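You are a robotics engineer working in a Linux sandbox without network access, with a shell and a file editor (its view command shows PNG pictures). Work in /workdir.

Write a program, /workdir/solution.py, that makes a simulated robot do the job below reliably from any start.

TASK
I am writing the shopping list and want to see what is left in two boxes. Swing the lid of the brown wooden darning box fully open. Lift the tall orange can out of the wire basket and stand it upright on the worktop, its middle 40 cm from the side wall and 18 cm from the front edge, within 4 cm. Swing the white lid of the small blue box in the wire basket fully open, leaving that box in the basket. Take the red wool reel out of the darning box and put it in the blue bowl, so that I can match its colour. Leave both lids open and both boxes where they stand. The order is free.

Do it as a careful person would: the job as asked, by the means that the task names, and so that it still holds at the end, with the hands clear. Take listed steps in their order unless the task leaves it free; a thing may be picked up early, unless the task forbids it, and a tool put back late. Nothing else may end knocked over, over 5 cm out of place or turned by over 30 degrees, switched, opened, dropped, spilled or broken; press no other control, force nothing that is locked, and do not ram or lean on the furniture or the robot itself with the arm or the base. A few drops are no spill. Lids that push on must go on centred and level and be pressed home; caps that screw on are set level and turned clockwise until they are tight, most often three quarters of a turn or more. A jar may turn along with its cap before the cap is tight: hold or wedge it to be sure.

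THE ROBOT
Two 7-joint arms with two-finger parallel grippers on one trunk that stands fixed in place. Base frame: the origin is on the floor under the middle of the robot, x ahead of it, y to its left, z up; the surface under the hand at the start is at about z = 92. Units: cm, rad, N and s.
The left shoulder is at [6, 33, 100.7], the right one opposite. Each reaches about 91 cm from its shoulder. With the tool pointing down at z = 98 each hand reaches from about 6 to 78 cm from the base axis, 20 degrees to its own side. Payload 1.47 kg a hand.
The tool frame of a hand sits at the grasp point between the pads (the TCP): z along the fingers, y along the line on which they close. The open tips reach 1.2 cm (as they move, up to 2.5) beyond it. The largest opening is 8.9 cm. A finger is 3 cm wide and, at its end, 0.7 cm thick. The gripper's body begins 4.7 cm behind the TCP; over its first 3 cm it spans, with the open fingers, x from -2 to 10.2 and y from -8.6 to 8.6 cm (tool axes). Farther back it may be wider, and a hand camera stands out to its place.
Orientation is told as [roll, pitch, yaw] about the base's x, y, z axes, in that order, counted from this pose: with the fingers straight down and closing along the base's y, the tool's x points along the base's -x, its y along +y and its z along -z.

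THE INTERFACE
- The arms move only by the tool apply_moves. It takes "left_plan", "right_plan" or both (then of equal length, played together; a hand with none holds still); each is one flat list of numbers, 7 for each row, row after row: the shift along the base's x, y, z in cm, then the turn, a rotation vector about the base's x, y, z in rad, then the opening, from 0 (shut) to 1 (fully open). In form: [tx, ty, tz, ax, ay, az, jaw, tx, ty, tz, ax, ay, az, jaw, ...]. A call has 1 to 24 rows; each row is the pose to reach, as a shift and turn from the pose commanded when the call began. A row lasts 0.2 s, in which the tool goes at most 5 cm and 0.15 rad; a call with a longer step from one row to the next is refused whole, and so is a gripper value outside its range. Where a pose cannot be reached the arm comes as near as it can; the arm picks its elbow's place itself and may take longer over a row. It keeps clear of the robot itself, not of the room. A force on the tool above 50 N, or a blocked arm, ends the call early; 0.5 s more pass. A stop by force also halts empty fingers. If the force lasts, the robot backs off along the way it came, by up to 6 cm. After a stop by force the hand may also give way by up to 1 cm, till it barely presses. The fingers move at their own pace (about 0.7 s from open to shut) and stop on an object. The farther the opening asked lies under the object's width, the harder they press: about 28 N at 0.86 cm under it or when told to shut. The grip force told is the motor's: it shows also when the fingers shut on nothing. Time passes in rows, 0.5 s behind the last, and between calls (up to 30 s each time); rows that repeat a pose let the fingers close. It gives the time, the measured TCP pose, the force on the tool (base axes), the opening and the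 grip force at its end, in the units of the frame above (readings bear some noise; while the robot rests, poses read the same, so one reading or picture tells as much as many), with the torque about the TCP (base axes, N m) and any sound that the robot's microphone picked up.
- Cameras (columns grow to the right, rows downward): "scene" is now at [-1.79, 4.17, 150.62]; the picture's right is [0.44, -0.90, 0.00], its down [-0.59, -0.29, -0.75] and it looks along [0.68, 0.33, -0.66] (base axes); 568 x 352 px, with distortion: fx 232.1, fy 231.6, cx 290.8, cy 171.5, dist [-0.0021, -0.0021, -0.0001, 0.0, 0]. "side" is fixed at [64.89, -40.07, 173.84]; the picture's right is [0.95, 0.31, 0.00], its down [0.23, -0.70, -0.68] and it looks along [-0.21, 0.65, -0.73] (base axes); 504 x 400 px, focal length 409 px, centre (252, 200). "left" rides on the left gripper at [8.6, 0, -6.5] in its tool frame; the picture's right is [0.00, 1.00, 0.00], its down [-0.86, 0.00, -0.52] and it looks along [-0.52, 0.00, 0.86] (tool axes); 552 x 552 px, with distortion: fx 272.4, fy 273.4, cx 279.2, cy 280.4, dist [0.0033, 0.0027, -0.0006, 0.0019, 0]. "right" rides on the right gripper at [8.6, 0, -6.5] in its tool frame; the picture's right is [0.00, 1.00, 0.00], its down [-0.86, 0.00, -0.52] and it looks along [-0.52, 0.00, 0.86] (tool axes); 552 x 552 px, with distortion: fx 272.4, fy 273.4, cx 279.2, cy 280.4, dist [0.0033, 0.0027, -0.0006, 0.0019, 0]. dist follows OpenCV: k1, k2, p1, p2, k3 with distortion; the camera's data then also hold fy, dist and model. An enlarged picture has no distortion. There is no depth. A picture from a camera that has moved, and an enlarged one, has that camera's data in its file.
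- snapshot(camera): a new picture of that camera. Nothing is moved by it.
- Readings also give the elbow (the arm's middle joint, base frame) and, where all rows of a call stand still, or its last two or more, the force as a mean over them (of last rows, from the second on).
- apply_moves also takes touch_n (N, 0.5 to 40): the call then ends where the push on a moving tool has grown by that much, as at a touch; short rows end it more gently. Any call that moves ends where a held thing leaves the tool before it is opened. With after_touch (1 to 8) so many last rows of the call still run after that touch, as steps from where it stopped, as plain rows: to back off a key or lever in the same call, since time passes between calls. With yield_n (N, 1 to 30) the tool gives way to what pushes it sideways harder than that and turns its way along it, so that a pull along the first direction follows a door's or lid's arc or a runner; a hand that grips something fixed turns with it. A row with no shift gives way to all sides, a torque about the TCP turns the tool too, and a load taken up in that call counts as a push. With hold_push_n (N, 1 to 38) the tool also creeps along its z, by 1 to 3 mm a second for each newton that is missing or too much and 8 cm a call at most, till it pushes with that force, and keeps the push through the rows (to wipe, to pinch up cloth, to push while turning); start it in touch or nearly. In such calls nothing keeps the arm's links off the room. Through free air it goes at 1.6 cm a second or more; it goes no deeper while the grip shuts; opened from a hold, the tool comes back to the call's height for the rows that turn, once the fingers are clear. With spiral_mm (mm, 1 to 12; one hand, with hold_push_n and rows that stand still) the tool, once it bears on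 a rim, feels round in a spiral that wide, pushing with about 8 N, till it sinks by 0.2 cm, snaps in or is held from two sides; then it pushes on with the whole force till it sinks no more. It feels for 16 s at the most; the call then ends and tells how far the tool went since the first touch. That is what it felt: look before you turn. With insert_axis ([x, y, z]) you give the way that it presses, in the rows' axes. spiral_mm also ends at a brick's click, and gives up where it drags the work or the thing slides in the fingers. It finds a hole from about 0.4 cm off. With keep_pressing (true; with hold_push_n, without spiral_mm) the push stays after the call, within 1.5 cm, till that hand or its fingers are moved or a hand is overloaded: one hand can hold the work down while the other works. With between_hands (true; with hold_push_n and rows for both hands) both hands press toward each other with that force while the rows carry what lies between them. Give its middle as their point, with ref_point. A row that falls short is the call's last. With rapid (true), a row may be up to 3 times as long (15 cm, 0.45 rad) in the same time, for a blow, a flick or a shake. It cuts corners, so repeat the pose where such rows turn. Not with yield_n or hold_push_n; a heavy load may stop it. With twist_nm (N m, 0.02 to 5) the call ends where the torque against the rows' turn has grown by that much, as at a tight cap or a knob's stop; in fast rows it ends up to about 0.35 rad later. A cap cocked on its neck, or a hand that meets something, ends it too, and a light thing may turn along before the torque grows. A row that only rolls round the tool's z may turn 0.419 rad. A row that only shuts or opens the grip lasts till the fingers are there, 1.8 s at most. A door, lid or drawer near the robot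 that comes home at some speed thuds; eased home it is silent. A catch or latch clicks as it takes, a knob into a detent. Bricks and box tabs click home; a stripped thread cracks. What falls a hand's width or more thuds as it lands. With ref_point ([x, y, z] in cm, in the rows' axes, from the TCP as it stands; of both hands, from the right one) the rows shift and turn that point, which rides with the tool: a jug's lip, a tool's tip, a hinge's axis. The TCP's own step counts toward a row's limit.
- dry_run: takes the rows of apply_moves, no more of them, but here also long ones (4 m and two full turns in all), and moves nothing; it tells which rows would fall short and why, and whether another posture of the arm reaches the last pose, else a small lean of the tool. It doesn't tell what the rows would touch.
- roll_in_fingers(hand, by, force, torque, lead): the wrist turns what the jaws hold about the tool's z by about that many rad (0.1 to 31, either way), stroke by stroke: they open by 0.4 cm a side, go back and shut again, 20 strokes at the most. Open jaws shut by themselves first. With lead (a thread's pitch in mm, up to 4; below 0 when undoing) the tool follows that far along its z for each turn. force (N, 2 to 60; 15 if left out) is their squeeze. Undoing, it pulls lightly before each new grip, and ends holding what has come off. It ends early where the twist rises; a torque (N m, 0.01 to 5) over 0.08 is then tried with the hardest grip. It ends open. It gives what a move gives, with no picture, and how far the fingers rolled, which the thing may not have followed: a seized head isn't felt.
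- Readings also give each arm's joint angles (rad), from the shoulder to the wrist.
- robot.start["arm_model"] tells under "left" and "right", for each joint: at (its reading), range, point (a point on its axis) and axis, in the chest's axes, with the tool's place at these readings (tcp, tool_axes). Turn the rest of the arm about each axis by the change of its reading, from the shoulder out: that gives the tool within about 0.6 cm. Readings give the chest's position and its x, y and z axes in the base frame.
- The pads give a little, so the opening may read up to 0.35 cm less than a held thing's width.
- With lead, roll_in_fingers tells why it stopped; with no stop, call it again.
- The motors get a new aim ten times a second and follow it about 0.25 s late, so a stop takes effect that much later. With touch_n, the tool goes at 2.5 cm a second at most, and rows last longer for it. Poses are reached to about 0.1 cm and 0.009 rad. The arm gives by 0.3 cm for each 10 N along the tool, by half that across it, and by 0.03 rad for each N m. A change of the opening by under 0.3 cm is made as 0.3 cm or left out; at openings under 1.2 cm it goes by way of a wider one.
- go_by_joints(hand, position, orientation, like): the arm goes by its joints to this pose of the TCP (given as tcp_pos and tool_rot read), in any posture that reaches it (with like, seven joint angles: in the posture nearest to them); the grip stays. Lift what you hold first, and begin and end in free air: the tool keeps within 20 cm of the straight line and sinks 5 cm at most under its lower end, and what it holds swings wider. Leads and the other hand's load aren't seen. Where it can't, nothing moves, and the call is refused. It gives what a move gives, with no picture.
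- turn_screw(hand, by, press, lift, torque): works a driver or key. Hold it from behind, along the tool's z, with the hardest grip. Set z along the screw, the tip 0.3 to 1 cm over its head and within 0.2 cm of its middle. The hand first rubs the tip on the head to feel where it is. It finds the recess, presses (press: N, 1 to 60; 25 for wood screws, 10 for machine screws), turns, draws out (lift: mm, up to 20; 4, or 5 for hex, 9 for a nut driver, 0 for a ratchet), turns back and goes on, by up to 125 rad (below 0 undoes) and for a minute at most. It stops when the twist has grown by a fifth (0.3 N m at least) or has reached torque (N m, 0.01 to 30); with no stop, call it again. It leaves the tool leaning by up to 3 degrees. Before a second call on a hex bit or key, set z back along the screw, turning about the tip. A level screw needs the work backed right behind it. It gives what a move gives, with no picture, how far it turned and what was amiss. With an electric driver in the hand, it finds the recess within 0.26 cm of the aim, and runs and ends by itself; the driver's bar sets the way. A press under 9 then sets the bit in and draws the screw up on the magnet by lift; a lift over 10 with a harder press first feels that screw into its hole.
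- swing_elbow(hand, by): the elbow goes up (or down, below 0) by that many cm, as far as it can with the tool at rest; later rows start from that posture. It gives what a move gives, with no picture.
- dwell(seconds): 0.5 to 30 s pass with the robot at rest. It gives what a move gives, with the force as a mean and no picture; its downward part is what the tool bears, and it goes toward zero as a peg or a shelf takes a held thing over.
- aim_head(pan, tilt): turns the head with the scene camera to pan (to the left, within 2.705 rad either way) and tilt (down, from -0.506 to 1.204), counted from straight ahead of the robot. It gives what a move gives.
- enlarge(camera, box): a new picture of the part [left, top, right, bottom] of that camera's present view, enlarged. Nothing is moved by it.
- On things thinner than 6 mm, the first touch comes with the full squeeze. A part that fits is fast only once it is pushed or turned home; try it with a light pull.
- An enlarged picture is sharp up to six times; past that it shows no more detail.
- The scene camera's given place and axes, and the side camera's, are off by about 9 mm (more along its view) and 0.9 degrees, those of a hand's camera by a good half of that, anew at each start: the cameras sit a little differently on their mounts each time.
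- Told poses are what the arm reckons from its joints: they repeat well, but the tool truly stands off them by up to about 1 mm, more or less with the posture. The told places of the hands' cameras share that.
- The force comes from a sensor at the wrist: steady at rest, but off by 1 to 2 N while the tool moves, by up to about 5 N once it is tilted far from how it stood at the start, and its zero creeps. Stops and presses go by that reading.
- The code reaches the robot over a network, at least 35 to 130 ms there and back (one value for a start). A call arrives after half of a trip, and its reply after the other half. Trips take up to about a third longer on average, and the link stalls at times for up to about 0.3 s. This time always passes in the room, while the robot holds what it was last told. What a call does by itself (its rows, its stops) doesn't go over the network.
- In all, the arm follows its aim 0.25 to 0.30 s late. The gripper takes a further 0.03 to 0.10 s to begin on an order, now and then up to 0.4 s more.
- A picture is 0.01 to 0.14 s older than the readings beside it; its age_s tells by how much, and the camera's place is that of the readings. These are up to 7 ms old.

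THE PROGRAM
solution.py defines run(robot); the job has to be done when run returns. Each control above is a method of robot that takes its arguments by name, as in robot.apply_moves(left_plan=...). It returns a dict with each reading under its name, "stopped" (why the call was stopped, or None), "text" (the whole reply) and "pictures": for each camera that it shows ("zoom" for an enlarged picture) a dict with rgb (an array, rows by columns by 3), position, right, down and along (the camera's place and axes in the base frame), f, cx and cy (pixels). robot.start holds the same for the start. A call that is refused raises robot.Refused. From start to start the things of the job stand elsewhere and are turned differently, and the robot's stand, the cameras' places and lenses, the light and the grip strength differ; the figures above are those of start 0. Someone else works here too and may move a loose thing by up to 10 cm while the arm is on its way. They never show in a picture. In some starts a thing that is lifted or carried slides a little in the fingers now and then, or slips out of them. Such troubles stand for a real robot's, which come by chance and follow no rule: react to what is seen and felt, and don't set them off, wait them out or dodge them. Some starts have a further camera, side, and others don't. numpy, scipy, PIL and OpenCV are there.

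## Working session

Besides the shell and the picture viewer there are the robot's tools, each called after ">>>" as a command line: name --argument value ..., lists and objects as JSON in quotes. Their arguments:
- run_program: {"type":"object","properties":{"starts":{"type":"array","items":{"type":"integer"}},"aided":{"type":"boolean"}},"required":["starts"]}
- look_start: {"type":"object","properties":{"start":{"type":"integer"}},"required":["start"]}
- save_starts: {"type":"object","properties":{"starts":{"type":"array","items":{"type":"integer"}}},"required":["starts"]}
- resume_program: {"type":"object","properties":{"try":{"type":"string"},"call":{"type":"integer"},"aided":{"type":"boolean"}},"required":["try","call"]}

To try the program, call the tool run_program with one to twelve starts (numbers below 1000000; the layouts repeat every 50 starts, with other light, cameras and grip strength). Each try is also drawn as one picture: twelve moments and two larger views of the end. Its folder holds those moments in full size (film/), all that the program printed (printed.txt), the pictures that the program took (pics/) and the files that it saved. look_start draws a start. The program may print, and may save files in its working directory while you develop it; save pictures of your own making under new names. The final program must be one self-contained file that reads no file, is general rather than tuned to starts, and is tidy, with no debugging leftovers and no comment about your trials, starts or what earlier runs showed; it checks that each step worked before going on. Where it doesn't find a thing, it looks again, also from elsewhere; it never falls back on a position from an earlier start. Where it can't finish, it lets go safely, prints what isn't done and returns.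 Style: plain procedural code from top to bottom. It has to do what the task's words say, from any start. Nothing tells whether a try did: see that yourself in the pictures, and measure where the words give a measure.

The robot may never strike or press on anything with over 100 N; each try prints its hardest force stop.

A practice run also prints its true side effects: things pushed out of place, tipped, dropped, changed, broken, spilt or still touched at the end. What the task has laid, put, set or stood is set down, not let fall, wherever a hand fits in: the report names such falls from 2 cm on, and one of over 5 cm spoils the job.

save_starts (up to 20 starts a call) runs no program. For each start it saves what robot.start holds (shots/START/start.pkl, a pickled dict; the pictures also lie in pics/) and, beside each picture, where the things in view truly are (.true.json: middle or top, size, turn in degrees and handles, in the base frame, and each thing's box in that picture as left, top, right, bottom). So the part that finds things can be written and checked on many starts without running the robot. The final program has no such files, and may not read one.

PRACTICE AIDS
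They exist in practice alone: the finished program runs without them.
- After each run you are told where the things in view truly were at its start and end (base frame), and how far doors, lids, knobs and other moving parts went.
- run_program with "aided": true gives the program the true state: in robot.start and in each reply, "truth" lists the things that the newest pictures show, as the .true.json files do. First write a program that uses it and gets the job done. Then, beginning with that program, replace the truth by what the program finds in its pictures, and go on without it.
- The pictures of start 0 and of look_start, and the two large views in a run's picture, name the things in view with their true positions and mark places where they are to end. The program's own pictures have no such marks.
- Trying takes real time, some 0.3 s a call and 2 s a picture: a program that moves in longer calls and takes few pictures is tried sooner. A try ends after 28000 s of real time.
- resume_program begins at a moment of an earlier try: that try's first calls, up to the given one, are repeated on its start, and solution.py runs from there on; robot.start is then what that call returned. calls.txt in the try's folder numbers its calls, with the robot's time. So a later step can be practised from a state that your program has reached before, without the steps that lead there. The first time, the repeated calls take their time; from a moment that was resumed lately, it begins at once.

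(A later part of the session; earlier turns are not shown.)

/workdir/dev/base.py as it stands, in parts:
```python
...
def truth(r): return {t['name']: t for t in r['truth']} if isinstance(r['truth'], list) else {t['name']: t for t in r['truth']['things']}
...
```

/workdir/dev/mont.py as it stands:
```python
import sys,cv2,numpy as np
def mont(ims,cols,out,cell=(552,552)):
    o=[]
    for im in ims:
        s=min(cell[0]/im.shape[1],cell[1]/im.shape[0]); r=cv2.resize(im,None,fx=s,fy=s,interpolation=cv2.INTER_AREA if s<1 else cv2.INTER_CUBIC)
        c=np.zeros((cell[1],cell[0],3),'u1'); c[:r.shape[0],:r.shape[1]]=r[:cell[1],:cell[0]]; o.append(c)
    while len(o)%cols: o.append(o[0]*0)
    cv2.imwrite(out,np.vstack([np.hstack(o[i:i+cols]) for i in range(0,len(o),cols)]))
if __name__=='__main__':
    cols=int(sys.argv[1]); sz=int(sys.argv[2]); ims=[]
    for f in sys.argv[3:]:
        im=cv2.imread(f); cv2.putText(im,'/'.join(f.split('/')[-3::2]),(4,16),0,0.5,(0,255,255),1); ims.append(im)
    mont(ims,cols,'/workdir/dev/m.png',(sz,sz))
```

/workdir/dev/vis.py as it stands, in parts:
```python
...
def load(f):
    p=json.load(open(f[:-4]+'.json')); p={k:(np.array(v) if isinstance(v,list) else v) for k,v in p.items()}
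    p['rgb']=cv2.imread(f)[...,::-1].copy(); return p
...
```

View /workdir/dev/m.png

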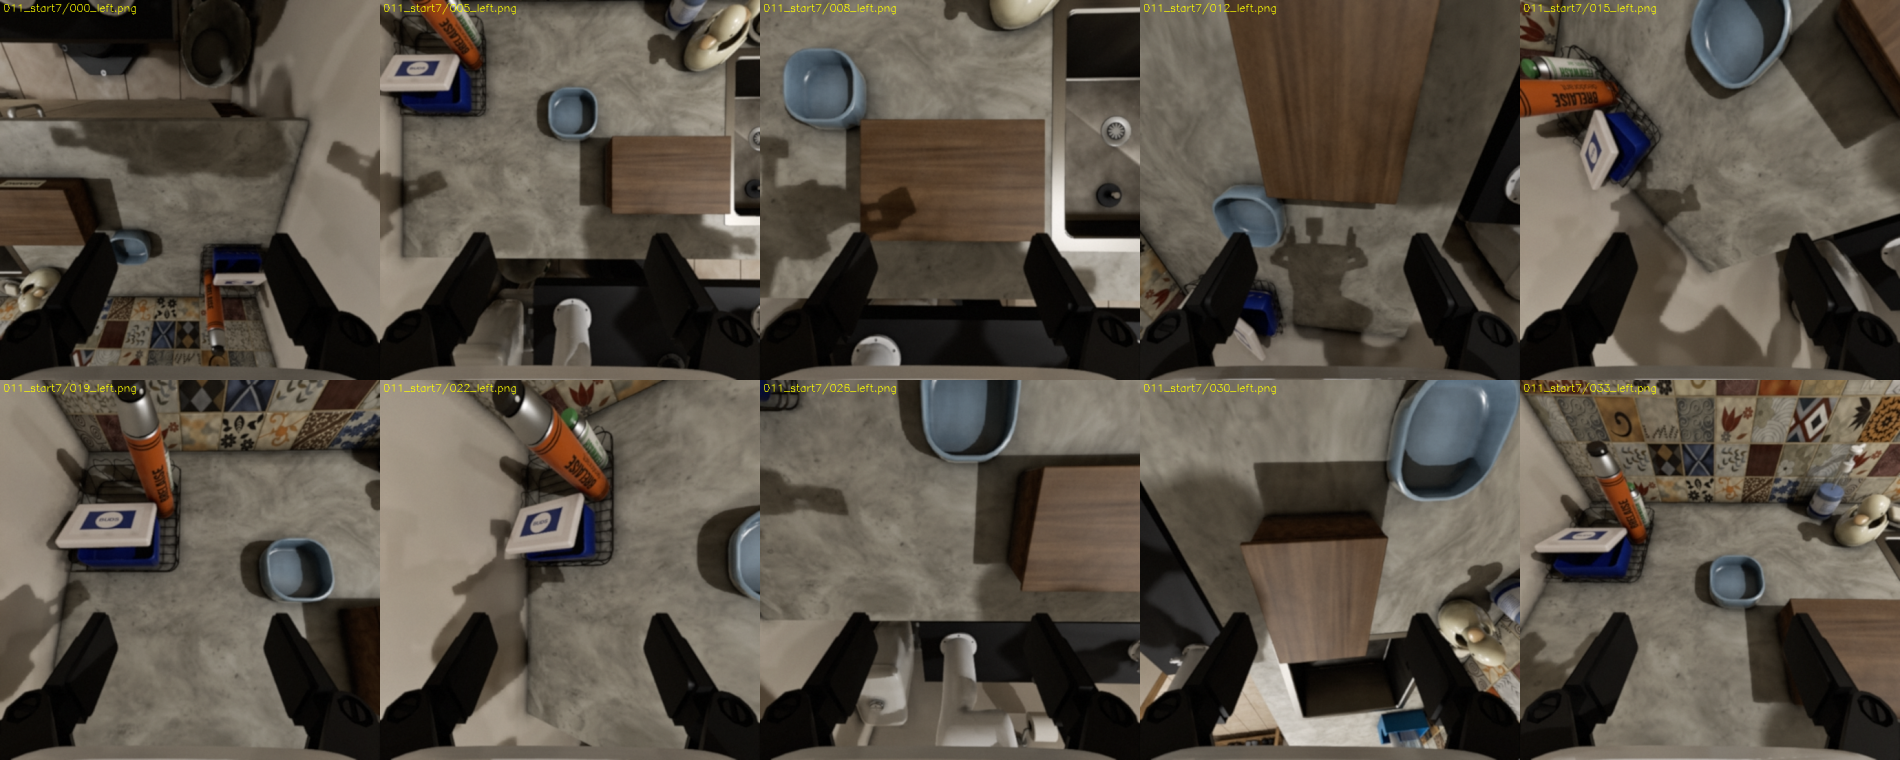

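```bash
cd /workdir; ls; ls dev runs; cat dev/base.py; cat dev/vis.py
```

```text
dev
pics
runs
shots
solution.py
start0
dev:
base.py
cal.pkl
cal1.py
cal2.pkl
cal2.py
fing.py
fing2.py
grip.py
kin.py
m.png
mont.py
seg.npy
summ.py
t1.py
vis.py

runs:
004_start2
005_start0
006_start0
007_start0
008_start0
009_start0
010_start19
010_start20
010_start26
010_start30
010_start46
010_start7
011_start19
011_start20
011_start30
011_start7
import numpy as np, cv2, pickle, json
from scipy.spatial.transform import Rotation as Rot
np.set_printoptions(precision=2, suppress=True, linewidth=150)
R0 = np.diag([-1.0, 1.0, -1.0])
S = {}
def rot_of(rpy): return Rot.from_euler('xyz', rpy).as_matrix() @ R0
def rpy_of(R): return Rot.from_matrix(R @ R0).as_euler('xyz')
def note(r):
    S.update({k: v for k, v in r.items() if k not in ('pictures',)})
    return r
def pose(h): return np.array(S[h + '_tcp_pos'], float), rot_of(S[h + '_tool_rot'])
def aim(z, x):
    z = np.array(z, float); z /= np.linalg.norm(z)
    x = np.array(x, float); x = x - z * (x @ z); x /= np.linalg.norm(x)
    return np.column_stack([x, np.cross(z, x), z])
def rows_to(h, pts, jaw, step=4.0, turn=0.13):
    p0, Ra = pose(h); rows = []; p, R = p0, Ra
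    for q, Q in pts:
        q = np.array(q, float)
        rv = Rot.from_matrix(Q @ R.T).as_rotvec()
        n = max(1, int(np.ceil(max(np.linalg.norm(q - p) / step, np.linalg.norm(rv) / turn))))
        for i in range(1, n + 1):
            rows.append((p + (q - p) * i / n, Rot.from_rotvec(rv * i / n).as_matrix() @ R))
        p, R = q, Q
    return rows
def move(robot, h, pts, jaw, step=4.0, turn=0.13, **kw):
    rows = rows_to(h, pts, jaw, step, turn)
    for i in range(0, len(rows), 24):
        p0, Ra = pose(h)
        plan = []
        for p, R in rows[i:i + 24]:
            plan += list(p - p0) + list(Rot.from_matrix(R @ Ra.T).as_rotvec()) + [jaw]
        r = note(getattr(robot, 'apply_moves')(**{h + '_plan': [float(v) for v in plan]}, **kw))
        if r['stopped']: print('STOP', r['stopped']); break
    return r
def truth(r): return {t['name']: t for t in r['truth']} if isinstance(r['truth'], list) else {t['name']: t for t in r['truth']['things']}
UP = np.array([0, 0, 1.0])
def tip_reach(w):
    y = w / 2 - 0.89
    return np.sqrt(5.5 ** 2 - y ** 2) - 3.0
def joints_to(robot, h, p, R, like):
    r = note(robot.go_by_joints(hand=h, position=[float(v) for v in p], orientation=[float(v) for v in rpy_of(R)], like=[float(v) for v in like]))
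    print('joints', h, np.array(p), S[h + '_joint angles'], S[h + '_elbow'], r['stopped'])
    return r
def fork_pose(hinge, back, th, phi, r, n, w):
    side = np.cross(UP, back)
    R = aim(np.cos(phi) * back - np.sin(phi) * UP, -side)
    d = -np.cos(th) * back + np.sin(th) * UP
    nn = np.sin(th) * back + np.cos(th) * UP
    tip = hinge + r * d + n * nn
    return tip - R[:, 2] * tip_reach(w) - R[:, 1] * w / 2, R
def say(tag, r, *names):
    T = truth(r)
    print(tag, r['time_s'], r['stopped'], r['left_tcp_pos'], 'F', r['left_ft_force'], 'q', r['left_joint angles'], [(n, T[n].get('now'), T[n].get('centre')) for n in names if n in T])
import numpy as np, cv2, json, glob, pickle
from scipy.spatial.transform import Rotation as Rot
from scipy.optimize import least_squares
np.set_printoptions(precision=2, suppress=True, linewidth=170)
def load(f):
    p=json.load(open(f[:-4]+'.json')); p={k:(np.array(v) if isinstance(v,list) else v) for k,v in p.items()}
    p['rgb']=cv2.imread(f)[...,::-1].copy(); return p
def corrected(pic,e):
    A=np.array([pic['right'],pic['down'],pic['along']])
    return dict(pic,eye=pic['position']+A.T@e[:3],axes=Rot.from_rotvec(e[3:]).as_matrix().T@A)
def project(v,P):
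    d=(P-v['eye'])@v['axes'].T; z=np.maximum(d[...,2],0.5); x=d[...,0]/z; y=d[...,1]/z
    k1,k2,p1,p2,k3=v.get('dist',np.zeros(5)); r=np.minimum(x*x+y*y,4); g=1+k1*r+k2*r*r
    return np.stack([v['cx']+v['f']*(x*g+2*p1*x*y+p2*(r+2*x*x)),v['cy']+v.get('fy',v['f'])*(y*g+p1*(r+2*y*y)+2*p2*x*y)],-1)
def sample(im,uv,fill=np.nan):
    q=uv.reshape(-1,2).astype('f4'); n=len(q); w=min(n,4096); h=-(-n//w)
    q=np.resize(q,(h,w,2))
    o=cv2.remap(im,q,None,cv2.INTER_LINEAR,borderValue=(fill,)*4)
    return o.reshape((h*w,)+im.shape[2:])[:n].reshape(uv.shape[:-1]+im.shape[2:])
def circle(n=48):
    a=np.arange(n)*2*np.pi/n; return np.stack([np.cos(a),np.sin(a),0*a],1)
def bright(v): return np.log(cv2.GaussianBlur(v['rgb'].astype('f4').mean(2),(0,0),0.8)+6)
def disc_edges(v,c,r,reach):
    L=bright(v); C=circle(); o=np.arange(-reach,reach+1e-6,0.01)
    G=cv2.GaussianBlur(v['rgb'].astype('f4').mean(2),(0,0),0.6)
    at=lambda k:sample(G,project(v,c+C[:,None]*(r+o+k)[None,:,None]))
    g=np.nan_to_num(at(-0.05)-at(0.05)); i=g.argmax(1)
    w=np.exp(-0.5*((o-o[i][:,None])/0.06)**2)*np.clip(g,0,None)+1e-9
    rr=r+(w*o).sum(1)/w.sum(1)
    return c+C*rr[:,None],g.max(1)
```

```bash
cd /workdir; cat dev/kin.py; cat dev/fing2.py; cat dev/cal2.py; cat solution.py | tail -60
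```

```text
import numpy as np, pickle
from scipy.spatial.transform import Rotation as Rot
np.set_printoptions(precision=2, suppress=True, linewidth=150)
R0 = np.diag([-1.0, 1.0, -1.0])
AM = pickle.load(open('/workdir/shots/0/start.pkl','rb'))['arm_model']
CH = np.array([0,0,100.7])
def rodr(a,t):
    K=np.array([[0,-a[2],a[1]],[a[2],0,-a[0]],[-a[1],a[0],0]])
    return np.eye(3)+np.sin(t)*K+(1-np.cos(t))*K@K
def fk(h,q):
    m=AM[h]; R=np.eye(3); t=CH.copy(); P=[];A=[]
    for p,a,q0,qi in zip(m['point'],m['axis'],m['at'],q):
        p=np.array(p);a=np.array(a)/np.linalg.norm(a)
        P.append(R@p+t);A.append(R@a)
        Q=rodr(a,qi-q0); t=t+R@(p-Q@p); R=R@Q
    return R@np.array(m['tcp'])+t, R@np.array(m['tool_axes']).T, np.array(P), np.array(A)
def ik(h,p,R,q,n=100):
    q=np.array(q,float); rg=np.array(AM[h]['range'])
    for i in range(n):
        t,Q,P,A=fk(h,q)
        e=np.r_[(p-t)/30,Rot.from_matrix(R@Q.T).as_rotvec()]
        if np.linalg.norm(e)<1e-3: return q
        J=np.vstack([np.cross(A,t-P).T/30,A.T])
        d=J.T@np.linalg.solve(J@J.T+1e-3*np.eye(6),e)
        q=np.clip(q+d*min(1,0.4/np.abs(d).max()),rg[:,0]+0.03,rg[:,1]-0.03)
    return None
def aim(z, x):
    z = np.array(z, float); z /= np.linalg.norm(z)
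    x = np.array(x, float); x = x - z * (x @ z); x /= np.linalg.norm(x)
    return np.column_stack([x, np.cross(z, x), z])
if __name__=='__main__':
    for h in AM:
        t,R,P,A=fk(h,np.zeros(7)); print(h,t,R,P,A,sep='\n')
def track(h,q,pts,step=1.0):
    q=np.array(q,float); p,R,_,_=fk(h,q); out=[]
    for t,Q in pts:
        t=np.array(t,float); rv=Rot.from_matrix(Q@R.T).as_rotvec()
        n=max(1,int(np.ceil(max(np.linalg.norm(t-p)/step,np.linalg.norm(rv)/0.04))))
        for i in range(1,n+1):
            q=ik(h,p+(t-p)*i/n,Rot.from_rotvec(rv*i/n).as_matrix()@R,q)
            if q is None: return None
            out.append(q)
        p,R=t,Q
    return np.array(out)
from fing import *
CP=np.array([8.63,0,-6.43]); CA=np.array([[0,1,0],[-0.856,0,-0.517],[-0.517,0,0.856]]); CA/=np.linalg.norm(CA,axis=1)[:,None]
SEG=[]
for s in (-1,1):
    def add(a,b):
        a,b=np.array(a)*[1,s,1],np.array(b)*[1,s,1]
        SEG.append((a,b) if s<0 else (b,a))
    add((1.5,5.14,-0.1),(1.5,5.14,0.7))      # outer top edge
    add((1.45,5.06,1.1),(1.45,4.74,1.1))   # tip
    add((0.9,4.44,1.1),(-0.9,4.44,1.1))    # pad end
    add((-1.4,4.44,0.5),(-1.4,4.44,-2.2))  # pad far edge
    add((1.0,5.7,-2.2),(1.0,5.7,-0.6)) if s>0 else add((0.6,5.7,-2.2),(0.6,5.7,-0.6))
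SEG=np.array(SEG)
def cam(e): return CP+CA.T@e[:3], Rot.from_rotvec(e[3:]).as_matrix().T@CA
def pts(SEG):
    t=np.linspace(0,1,8)[None,:,None]
    return SEG[:,:1]+(SEG[:,1:]-SEG[:,:1])*t
def geom(e,SEG,pic):
    uv=proj(cam(e),pts(SEG),pic); d=uv[:,-1]-uv[:,0]; d/=np.linalg.norm(d,axis=1)[:,None]
    n=np.stack([d[:,1],-d[:,0]],1)
    return uv,np.repeat(n[:,None],8,1)
def measure(G,uv,n,reach):
    o=np.arange(-reach,reach+.01,0.25)
    def at(k): q=uv[...,None,:]+(o+k)[:,None]*n[...,None,:]; return map_coordinates(G,[q[...,1],q[...,0]],order=1,mode='nearest')
    g=at(1.0)-at(-1.0); dark=np.maximum(at(-3),at(-6))
    sc=g*(dark<50)
    i=sc.argmax(-1); w=np.exp(-0.5*((o-o[i][...,None])/1.0)**2)*np.clip(g,0,None)+1e-9
    return uv+((w*o).sum(-1)/w.sum(-1))[...,None]*n, np.clip(sc.max(-1)/25,0,1)
SIG=np.array([.3,.3,.3,.005,.005,.005])
def fit(pic,SEG):
    G=cv2.GaussianBlur(pic['rgb'].astype('f4').mean(2),(0,0),0.7)
    L=np.log(G+10)
    uv,n=geom(np.zeros(6),SEG,pic); best=None
    sh=np.mgrid[-24:25:1.5,-24:25:1.5].reshape(2,-1).T
    def at(k): q=uv+k*n+sh[:,None,None]; return map_coordinates(L,[q[...,1],q[...,0]],order=1,mode='nearest')
    sc=np.clip(at(4)-at(-4),-.5,1).sum((1,2))-0.5*at(-4).sum((1,2)); s=sh[sc.argmax()]
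    e=np.r_[-s*11.5/272,0,0,0,0]
    for reach in (8,4,2,2):
        uv,n=geom(e,SEG,pic); q,w=measure(G,uv,n,reach)
        f=lambda e:np.r_[(((proj(cam(e),pts(SEG),pic)-q)*n).sum(-1)*w/0.6).ravel(),e/SIG]
        e=least_squares(f,e,loss='cauchy',f_scale=2.0,x_scale=SIG).x
    uv,n=geom(e,SEG,pic); q,w=measure(G,uv,n,3)
    return e,((q-uv)*n).sum(-1),w,n
if __name__=='__main__':
  for it in range(7):
    out=[fit(d[0],SEG) for d in data]
    E=np.array([o[0] for o in out]); r=np.array([o[1] for o in out]); w=np.array([o[2] for o in out])
    em=E.mean(0); rm=np.nanmedian(np.where(w>0.8,r,np.nan),0)
    print(it,'mean',em,'std',E.std(0),'res',np.nanmedian(np.abs(np.where(w>0.8,r,np.nan))), np.nanmean(rm,1))
    uv,n=geom(em,SEG,data[0][0])
    for k in range(len(SEG)):
        ok=np.isfinite(rm[k]); t=np.linspace(0,1,8)
        c=np.polyfit(t[ok],rm[k][ok],1) if np.linalg.norm(SEG[k,0]-SEG[k,1])>1 else np.array([0,np.nanmean(rm[k])])
        for j in (0,1):
            c0,A=cam(em); d=A@(SEG[k,j]-c0); d[:2]+=n[k,0]*np.polyval(c,j)*d[2]/272.4
            SEG[k,j]=CP+CA.T@d
  print(np.round(SEG,2).reshape(-1,6)); np.save('seg.npy',SEG)
  print(np.round([np.mean(np.abs(o[1][o[2]>.5])<0.7) for o in out],1))
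from vis import *
import fing2,sys,itertools
SEG=np.load('seg.npy')
def norm(p,uv):
    n=cv2.undistortPoints(uv.reshape(-1,1,2).astype('f8'),np.array([[p['f'],0,p['cx']],[0,p.get('fy',p['f']),p['cy']],[0,0,1]]),p.get('dist',np.zeros(5))).reshape(-1,2)
    return np.c_[n,np.ones(len(n))]
def calib(pics,verbose=False):
    sift=cv2.SIFT_create(3000,contrastThreshold=0.012,enable_precise_upscale=True); F=[]
    for p in pics:
        g=(255*(cv2.cvtColor(p['rgb'],cv2.COLOR_RGB2GRAY)/255.)**0.6).astype('u1')
        k,d=sift.detectAndCompute(g,None); F.append((norm(p,np.array([a.pt for a in k])),d))
    M=[]
    for i,j in itertools.combinations(range(len(pics)),2):
        m=[(a.queryIdx,a.trainIdx) for a,b in cv2.BFMatcher().knnMatch(F[i][1],F[j][1],2) if a.distance<0.75*b.distance]
        if len(m)>5: m=np.array(m); M.append([i,j,F[i][0][m[:,0]],F[j][0][m[:,1]]])
    def epi(e,m):
        a,b=corrected(pics[m[0]],e),corrected(pics[m[1]],e)
        u,v=m[2]@a['axes'],m[3]@b['axes']; t=b['eye']-a['eye']
        return 272*(np.cross(u,v)@t)/np.sqrt((np.cross(t,u)**2).sum(1)+(np.cross(t,v)**2).sum(1))
    e=np.zeros(6); S=np.array([.4,.4,.4,.006,.006,.006])
    for m in M:
        ok=(np.abs(epi(e,m))<12)&(np.linalg.norm(m[2]-m[3],axis=1)>0.02); m[2],m[3]=m[2][ok],m[3][ok]
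    for fs in (3,1,0.5):
        r=least_squares(lambda e:np.concatenate([epi(e,m) for m in M]+[e/S]),e,loss='cauchy',f_scale=fs,x_scale=S); e=r.x
    if verbose: print('n',len(r.fun),'inl',(np.abs(r.fun)<1).sum(),'med',np.median(np.abs(r.fun)).round(2))
    return e
if __name__=='__main__':
  sc=np.array([1,1,1,57.3,57.3,57.3]); old=pickle.load(open('cal.pkl','rb')); res={}
  for s in (20,30,7):
    pics=[load(f) for f in sorted(glob.glob(f'../runs/011_start{s}/pics/*_left.png'))]
    e=calib(pics,True); res[s]=e; print(s,'all ',e*sc); print('  even',calib(pics[::2])*sc); print('  odd ',calib(pics[1::2])*sc)
    ef=np.array([fing2.fit(p,SEG)[0] for p in pics]); print('  fing',np.median(ef,0)*sc,np.std(ef,0)*sc); print('  reel',old[s]*sc)
  pickle.dump(res,open('cal2.pkl','wb'))
def pose(h): return np.array(S[h + '_tcp_pos'], float), rot_of(S[h + '_tool_rot'])
def aim(z, x):
    z = np.array(z, float); z /= np.linalg.norm(z)
    x = np.array(x, float); x = x - z * (x @ z); x /= np.linalg.norm(x)
    return np.column_stack([x, np.cross(z, x), z])
def rows_to(h, pts, jaw, step=4.0, turn=0.13):
    p0, Ra = pose(h); rows = []; p, R = p0, Ra
    for q, Q in pts:
        q = np.array(q, float)
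        rv = Rot.from_matrix(Q @ R.T).as_rotvec()
        n = max(1, int(np.ceil(max(np.linalg.norm(q - p) / step, np.linalg.norm(rv) / turn))))
        for i in range(1, n + 1):
            rows.append((p + (q - p) * i / n, Rot.from_rotvec(rv * i / n).as_matrix() @ R))
        p, R = q, Q
    return rows
def move(robot, h, pts, jaw, step=4.0, turn=0.13, **kw):
    rows = rows_to(h, pts, jaw, step, turn)
    for i in range(0, len(rows), 24):
        p0, Ra = pose(h)
        plan = []
        for p, R in rows[i:i + 24]:
            plan += list(p - p0) + list(Rot.from_matrix(R @ Ra.T).as_rotvec()) + [jaw]
        r = note(getattr(robot, 'apply_moves')(**{h + '_plan': [float(v) for v in plan]}, **kw))
        if r['stopped']: print('STOP', r['stopped']); break
    return r
def truth(r): return {t['name']: t for t in r['truth']} if isinstance(r['truth'], list) else {t['name']: t for t in r['truth']['things']}
UP = np.array([0, 0, 1.0])
def tip_reach(w):
    y = w / 2 - 0.89
    return np.sqrt(5.5 ** 2 - y ** 2) - 3.0
def joints_to(robot, h, p, R, like):
    r = note(robot.go_by_joints(hand=h, position=[float(v) for v in p], orientation=[float(v) for v in rpy_of(R)], like=[float(v) for v in like]))
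    print('joints', h, np.array(p), S[h + '_joint angles'], S[h + '_elbow'], r['stopped'])
    return r
def fork_pose(hinge, back, th, phi, r, n, w):
    side = np.cross(UP, back)
    R = aim(np.cos(phi) * back - np.sin(phi) * UP, -side)
    d = -np.cos(th) * back + np.sin(th) * UP
    nn = np.sin(th) * back + np.cos(th) * UP
    tip = hinge + r * d + n * nn
    return tip - R[:, 2] * tip_reach(w) - R[:, 1] * w / 2, R
def say(tag, r, *names):
    T = truth(r)
    print(tag, r['time_s'], r['stopped'], r['left_tcp_pos'], 'F', r['left_ft_force'], 'q', r['left_joint angles'], [(n, T[n].get('now'), T[n].get('centre')) for n in names if n in T])
def run(robot):
    note(robot.start)
    T = truth(robot.start)
    move(robot, 'right', [((32, -25, 128), R0)], 1.0)
    c = np.array(T['darning box']['centre']); c[2] = 92
    first = True
    for off, z, x in [((-8, 20, 36), (0.52, 0, -0.86), (1, 0, 0)), ((-6, 0, 22), (0.52, 0, -0.86), (1, 0, 0)), ((-2, 8, 20), (0.1, 0, -1), (0, -1, 0)),
                      ((0, 25, 26), (0.3, 0.3, -1), (1, -1, 0)), ((4, 38, 24), (0.7, 0, -0.7), (1, 0, 0)), ((8, 36, 24), (0.5, 0.4, -0.7), (1, 0, 0)), ((-2, 22, 24), (0.1, 0, -1), (1, 0, 0)), ((0, 12, 20), (0.1, -0.1, -1), (0, 1, 0)),
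                      ((-4, 25, 26), (1, 0, -0.5), (0, 0, 1))]:
        p, R = c + off, aim(z, x)
        if first: note(robot.go_by_joints(hand='left', position=list(p), orientation=list(rpy_of(R)), like=[0.2, -0.3, 0, 1.9, 0, 1.0, 0]))
        else: move(robot, 'left', [(p, R)], 1.0)
        first = False
        r = note(robot.dwell(seconds=0.5))
        robot.snapshot(camera='left')
    json.dump(r['truth'], open('truth.json', 'w'))
```

```bash
cd /workdir; cat dev/fing.py; python3 -c "
import json
t=json.load(open('runs/011_start20/truth.json'))
for x in t: print(x)
"; ls runs/011_start20 runs/011_start20/pics runs/010_start20/pics
```

```text
import numpy as np, cv2, pickle
from scipy.spatial.transform import Rotation as Rot
from scipy.optimize import least_squares
from scipy.ndimage import map_coordinates
np.set_printoptions(precision=3, suppress=True, linewidth=150)
R0=np.diag([-1.,1,-1])
def proj(c,P,pic):
    d=(P-c[0])@c[1].T; x=d[...,0]/d[...,2]; y=d[...,1]/d[...,2]
    k1,k2,p1,p2,k3=pic['dist']; r=x*x+y*y; g=1+k1*r+k2*r*r
    return np.stack([pic['cx']+pic['f']*(x*g+2*p1*x*y+p2*(r+2*x*x)),pic['cy']+pic['fy']*(y*g+p1*(r+2*y*y)+2*p2*x*y)],-1)
data=[]
for s in range(50):
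    d=pickle.load(open(f'../shots/{s}/start.pkl','rb'))
    for h in ('left','right'):
        p=d['pictures'][h]; R=Rot.from_euler('xyz',d[h+'_tool_rot']).as_matrix()@R0
        data.append((p,(p['position']-d[h+'_tcp_pos'])@R,np.array([p['right'],p['down'],p['along']])@R))
if __name__=='__main__':
    print(np.mean([d[1] for d in data],0),np.std([d[1] for d in data],0)); print(np.mean([d[2] for d in data],0))
    print({(d[0]['f'],d[0]['cx'],d[0]['cy'],tuple(d[0]['dist'])) for d in data})
    m=np.mean([np.log(cv2.cvtColor(d[0]['rgb'],cv2.COLOR_RGB2GRAY)+8.) for d in data],0)
    m=((m-m.min())/(m.max()-m.min())*255).astype('u1')
    cv2.imwrite('m.png',cv2.resize(m[300:],None,fx=3,fy=3))
{'name': 'darning box lid', 'centre': [35.9, 3.0, 99.4], 'handles': [[28.2, 3.0, 99.4]], 'moves': 'turns', 'axis': [0.0, 1.0, 0.0], 'pivot': [43.8, 3.0, 99.2], 'now': -0.0, 'shut_open': [0.0, 105.0]}
{'name': 'deodorant can', 'centre': [63.9, 47.1, 102.5], 'size': [4.5, 4.5, 20.3], 'yaw': -40.0, 'tilt': 0, 'foot_top_z': [92.4, 112.7]}
{'name': 'corner worktop', 'top': [45.0, 15.0, 92.0], 'size': [50.0, 40.0], 'yaw': -90.0}
{'name': 'cotton bud box lid', 'centre': [56.4, 53.9, 99.9], 'handles': [[52.0, 53.8, 101.8]], 'moves': 'turns', 'axis': [-0.02, 1.0, 0.0], 'pivot': [60.4, 54.0, 97.4], 'now': 24.3, 'shut_open': [0.0, 110.0]}
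{'name': 'wool bowl', 'top': [50.3, 23.0, 92.5], 'size': [9.6, 9.6], 'yaw': -90.0}
{'name': 'wool bowl', 'centre': [50.3, 23.0, 94.0], 'size': [11.0, 11.0, 4.0], 'yaw': -90.0, 'tilt': 0, 'foot_top_z': [92.0, 96.0]}
{'name': 'darning box', 'centre': [36.3, 3.0, 95.5], 'size': [24.0, 15.0, 7.0], 'yaw': -90.0, 'tilt': 0, 'foot_top_z': [92.0, 99.0]}
{'name': 'deodorant can button', 'centre': [63.9, 47.1, 113.4], 'handles': [[63.9, 47.1, 113.9]], 'moves': 'slides', 'axis': [0.0, 0.0, -1.0], 'now': -0.0, 'shut_open': [0.0, 0.3]}
{'name': 'cotton bud box', 'centre': [55.7, 53.9, 94.8], 'size': [13.0, 9.2, 4.8], 'yaw': -89.0, 'tilt': 0, 'foot_top_z': [92.4, 97.2]}
{'name': 'air freshener can button', 'centre': [68.8, 46.9, 103.4], 'handles': [[68.8, 46.9, 103.9]], 'moves': 'slides', 'axis': [0.0, 0.0, -1.0], 'now': -0.0, 'shut_open': [0.0, 0.3]}
runs/010_start20/pics:
000_left.json
000_left.png
000_right.json
000_right.png
000_scene.json
000_scene.png
000_side.json
000_side.png
010_left.json
010_left.png
011_zoom.json
011_zoom.png
014_left.json
014_left.png
015_zoom.json
015_zoom.png
017_left.json
017_left.png
018_zoom.json
018_zoom.png
019_zoom.json
019_zoom.png

runs/011_start20:
calls.txt
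film
film.png
pics
printed.txt
solution.py
truth.json

runs/011_start20/pics:
000_left.json
000_left.png
000_right.json
000_right.png
000_scene.json
000_scene.png
000_side.json
000_side.png
005_left.json
005_left.png
008_left.json
008_left.png
012_left.json
012_left.png
015_left.json
015_left.png
019_left.json
019_left.png
022_left.json
022_left.png
026_left.json
026_left.png
030_left.json
030_left.png
034_left.json
034_left.png
```

View /workdir/start0/pics/000_scene.png

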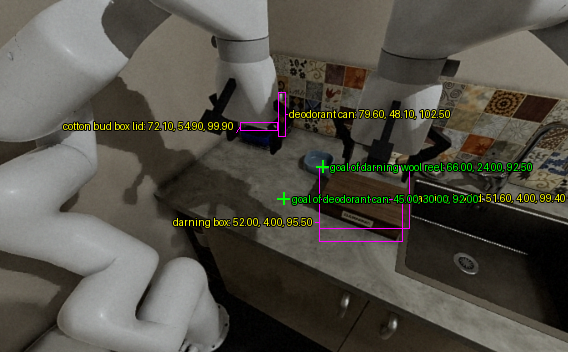

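```bash
cd /workdir; python3 dev/mont.py 3 500 runs/011_start20/pics/0{05,08,12,15,19,22,26,30,34}_left.png
```

```text
(no output)
```

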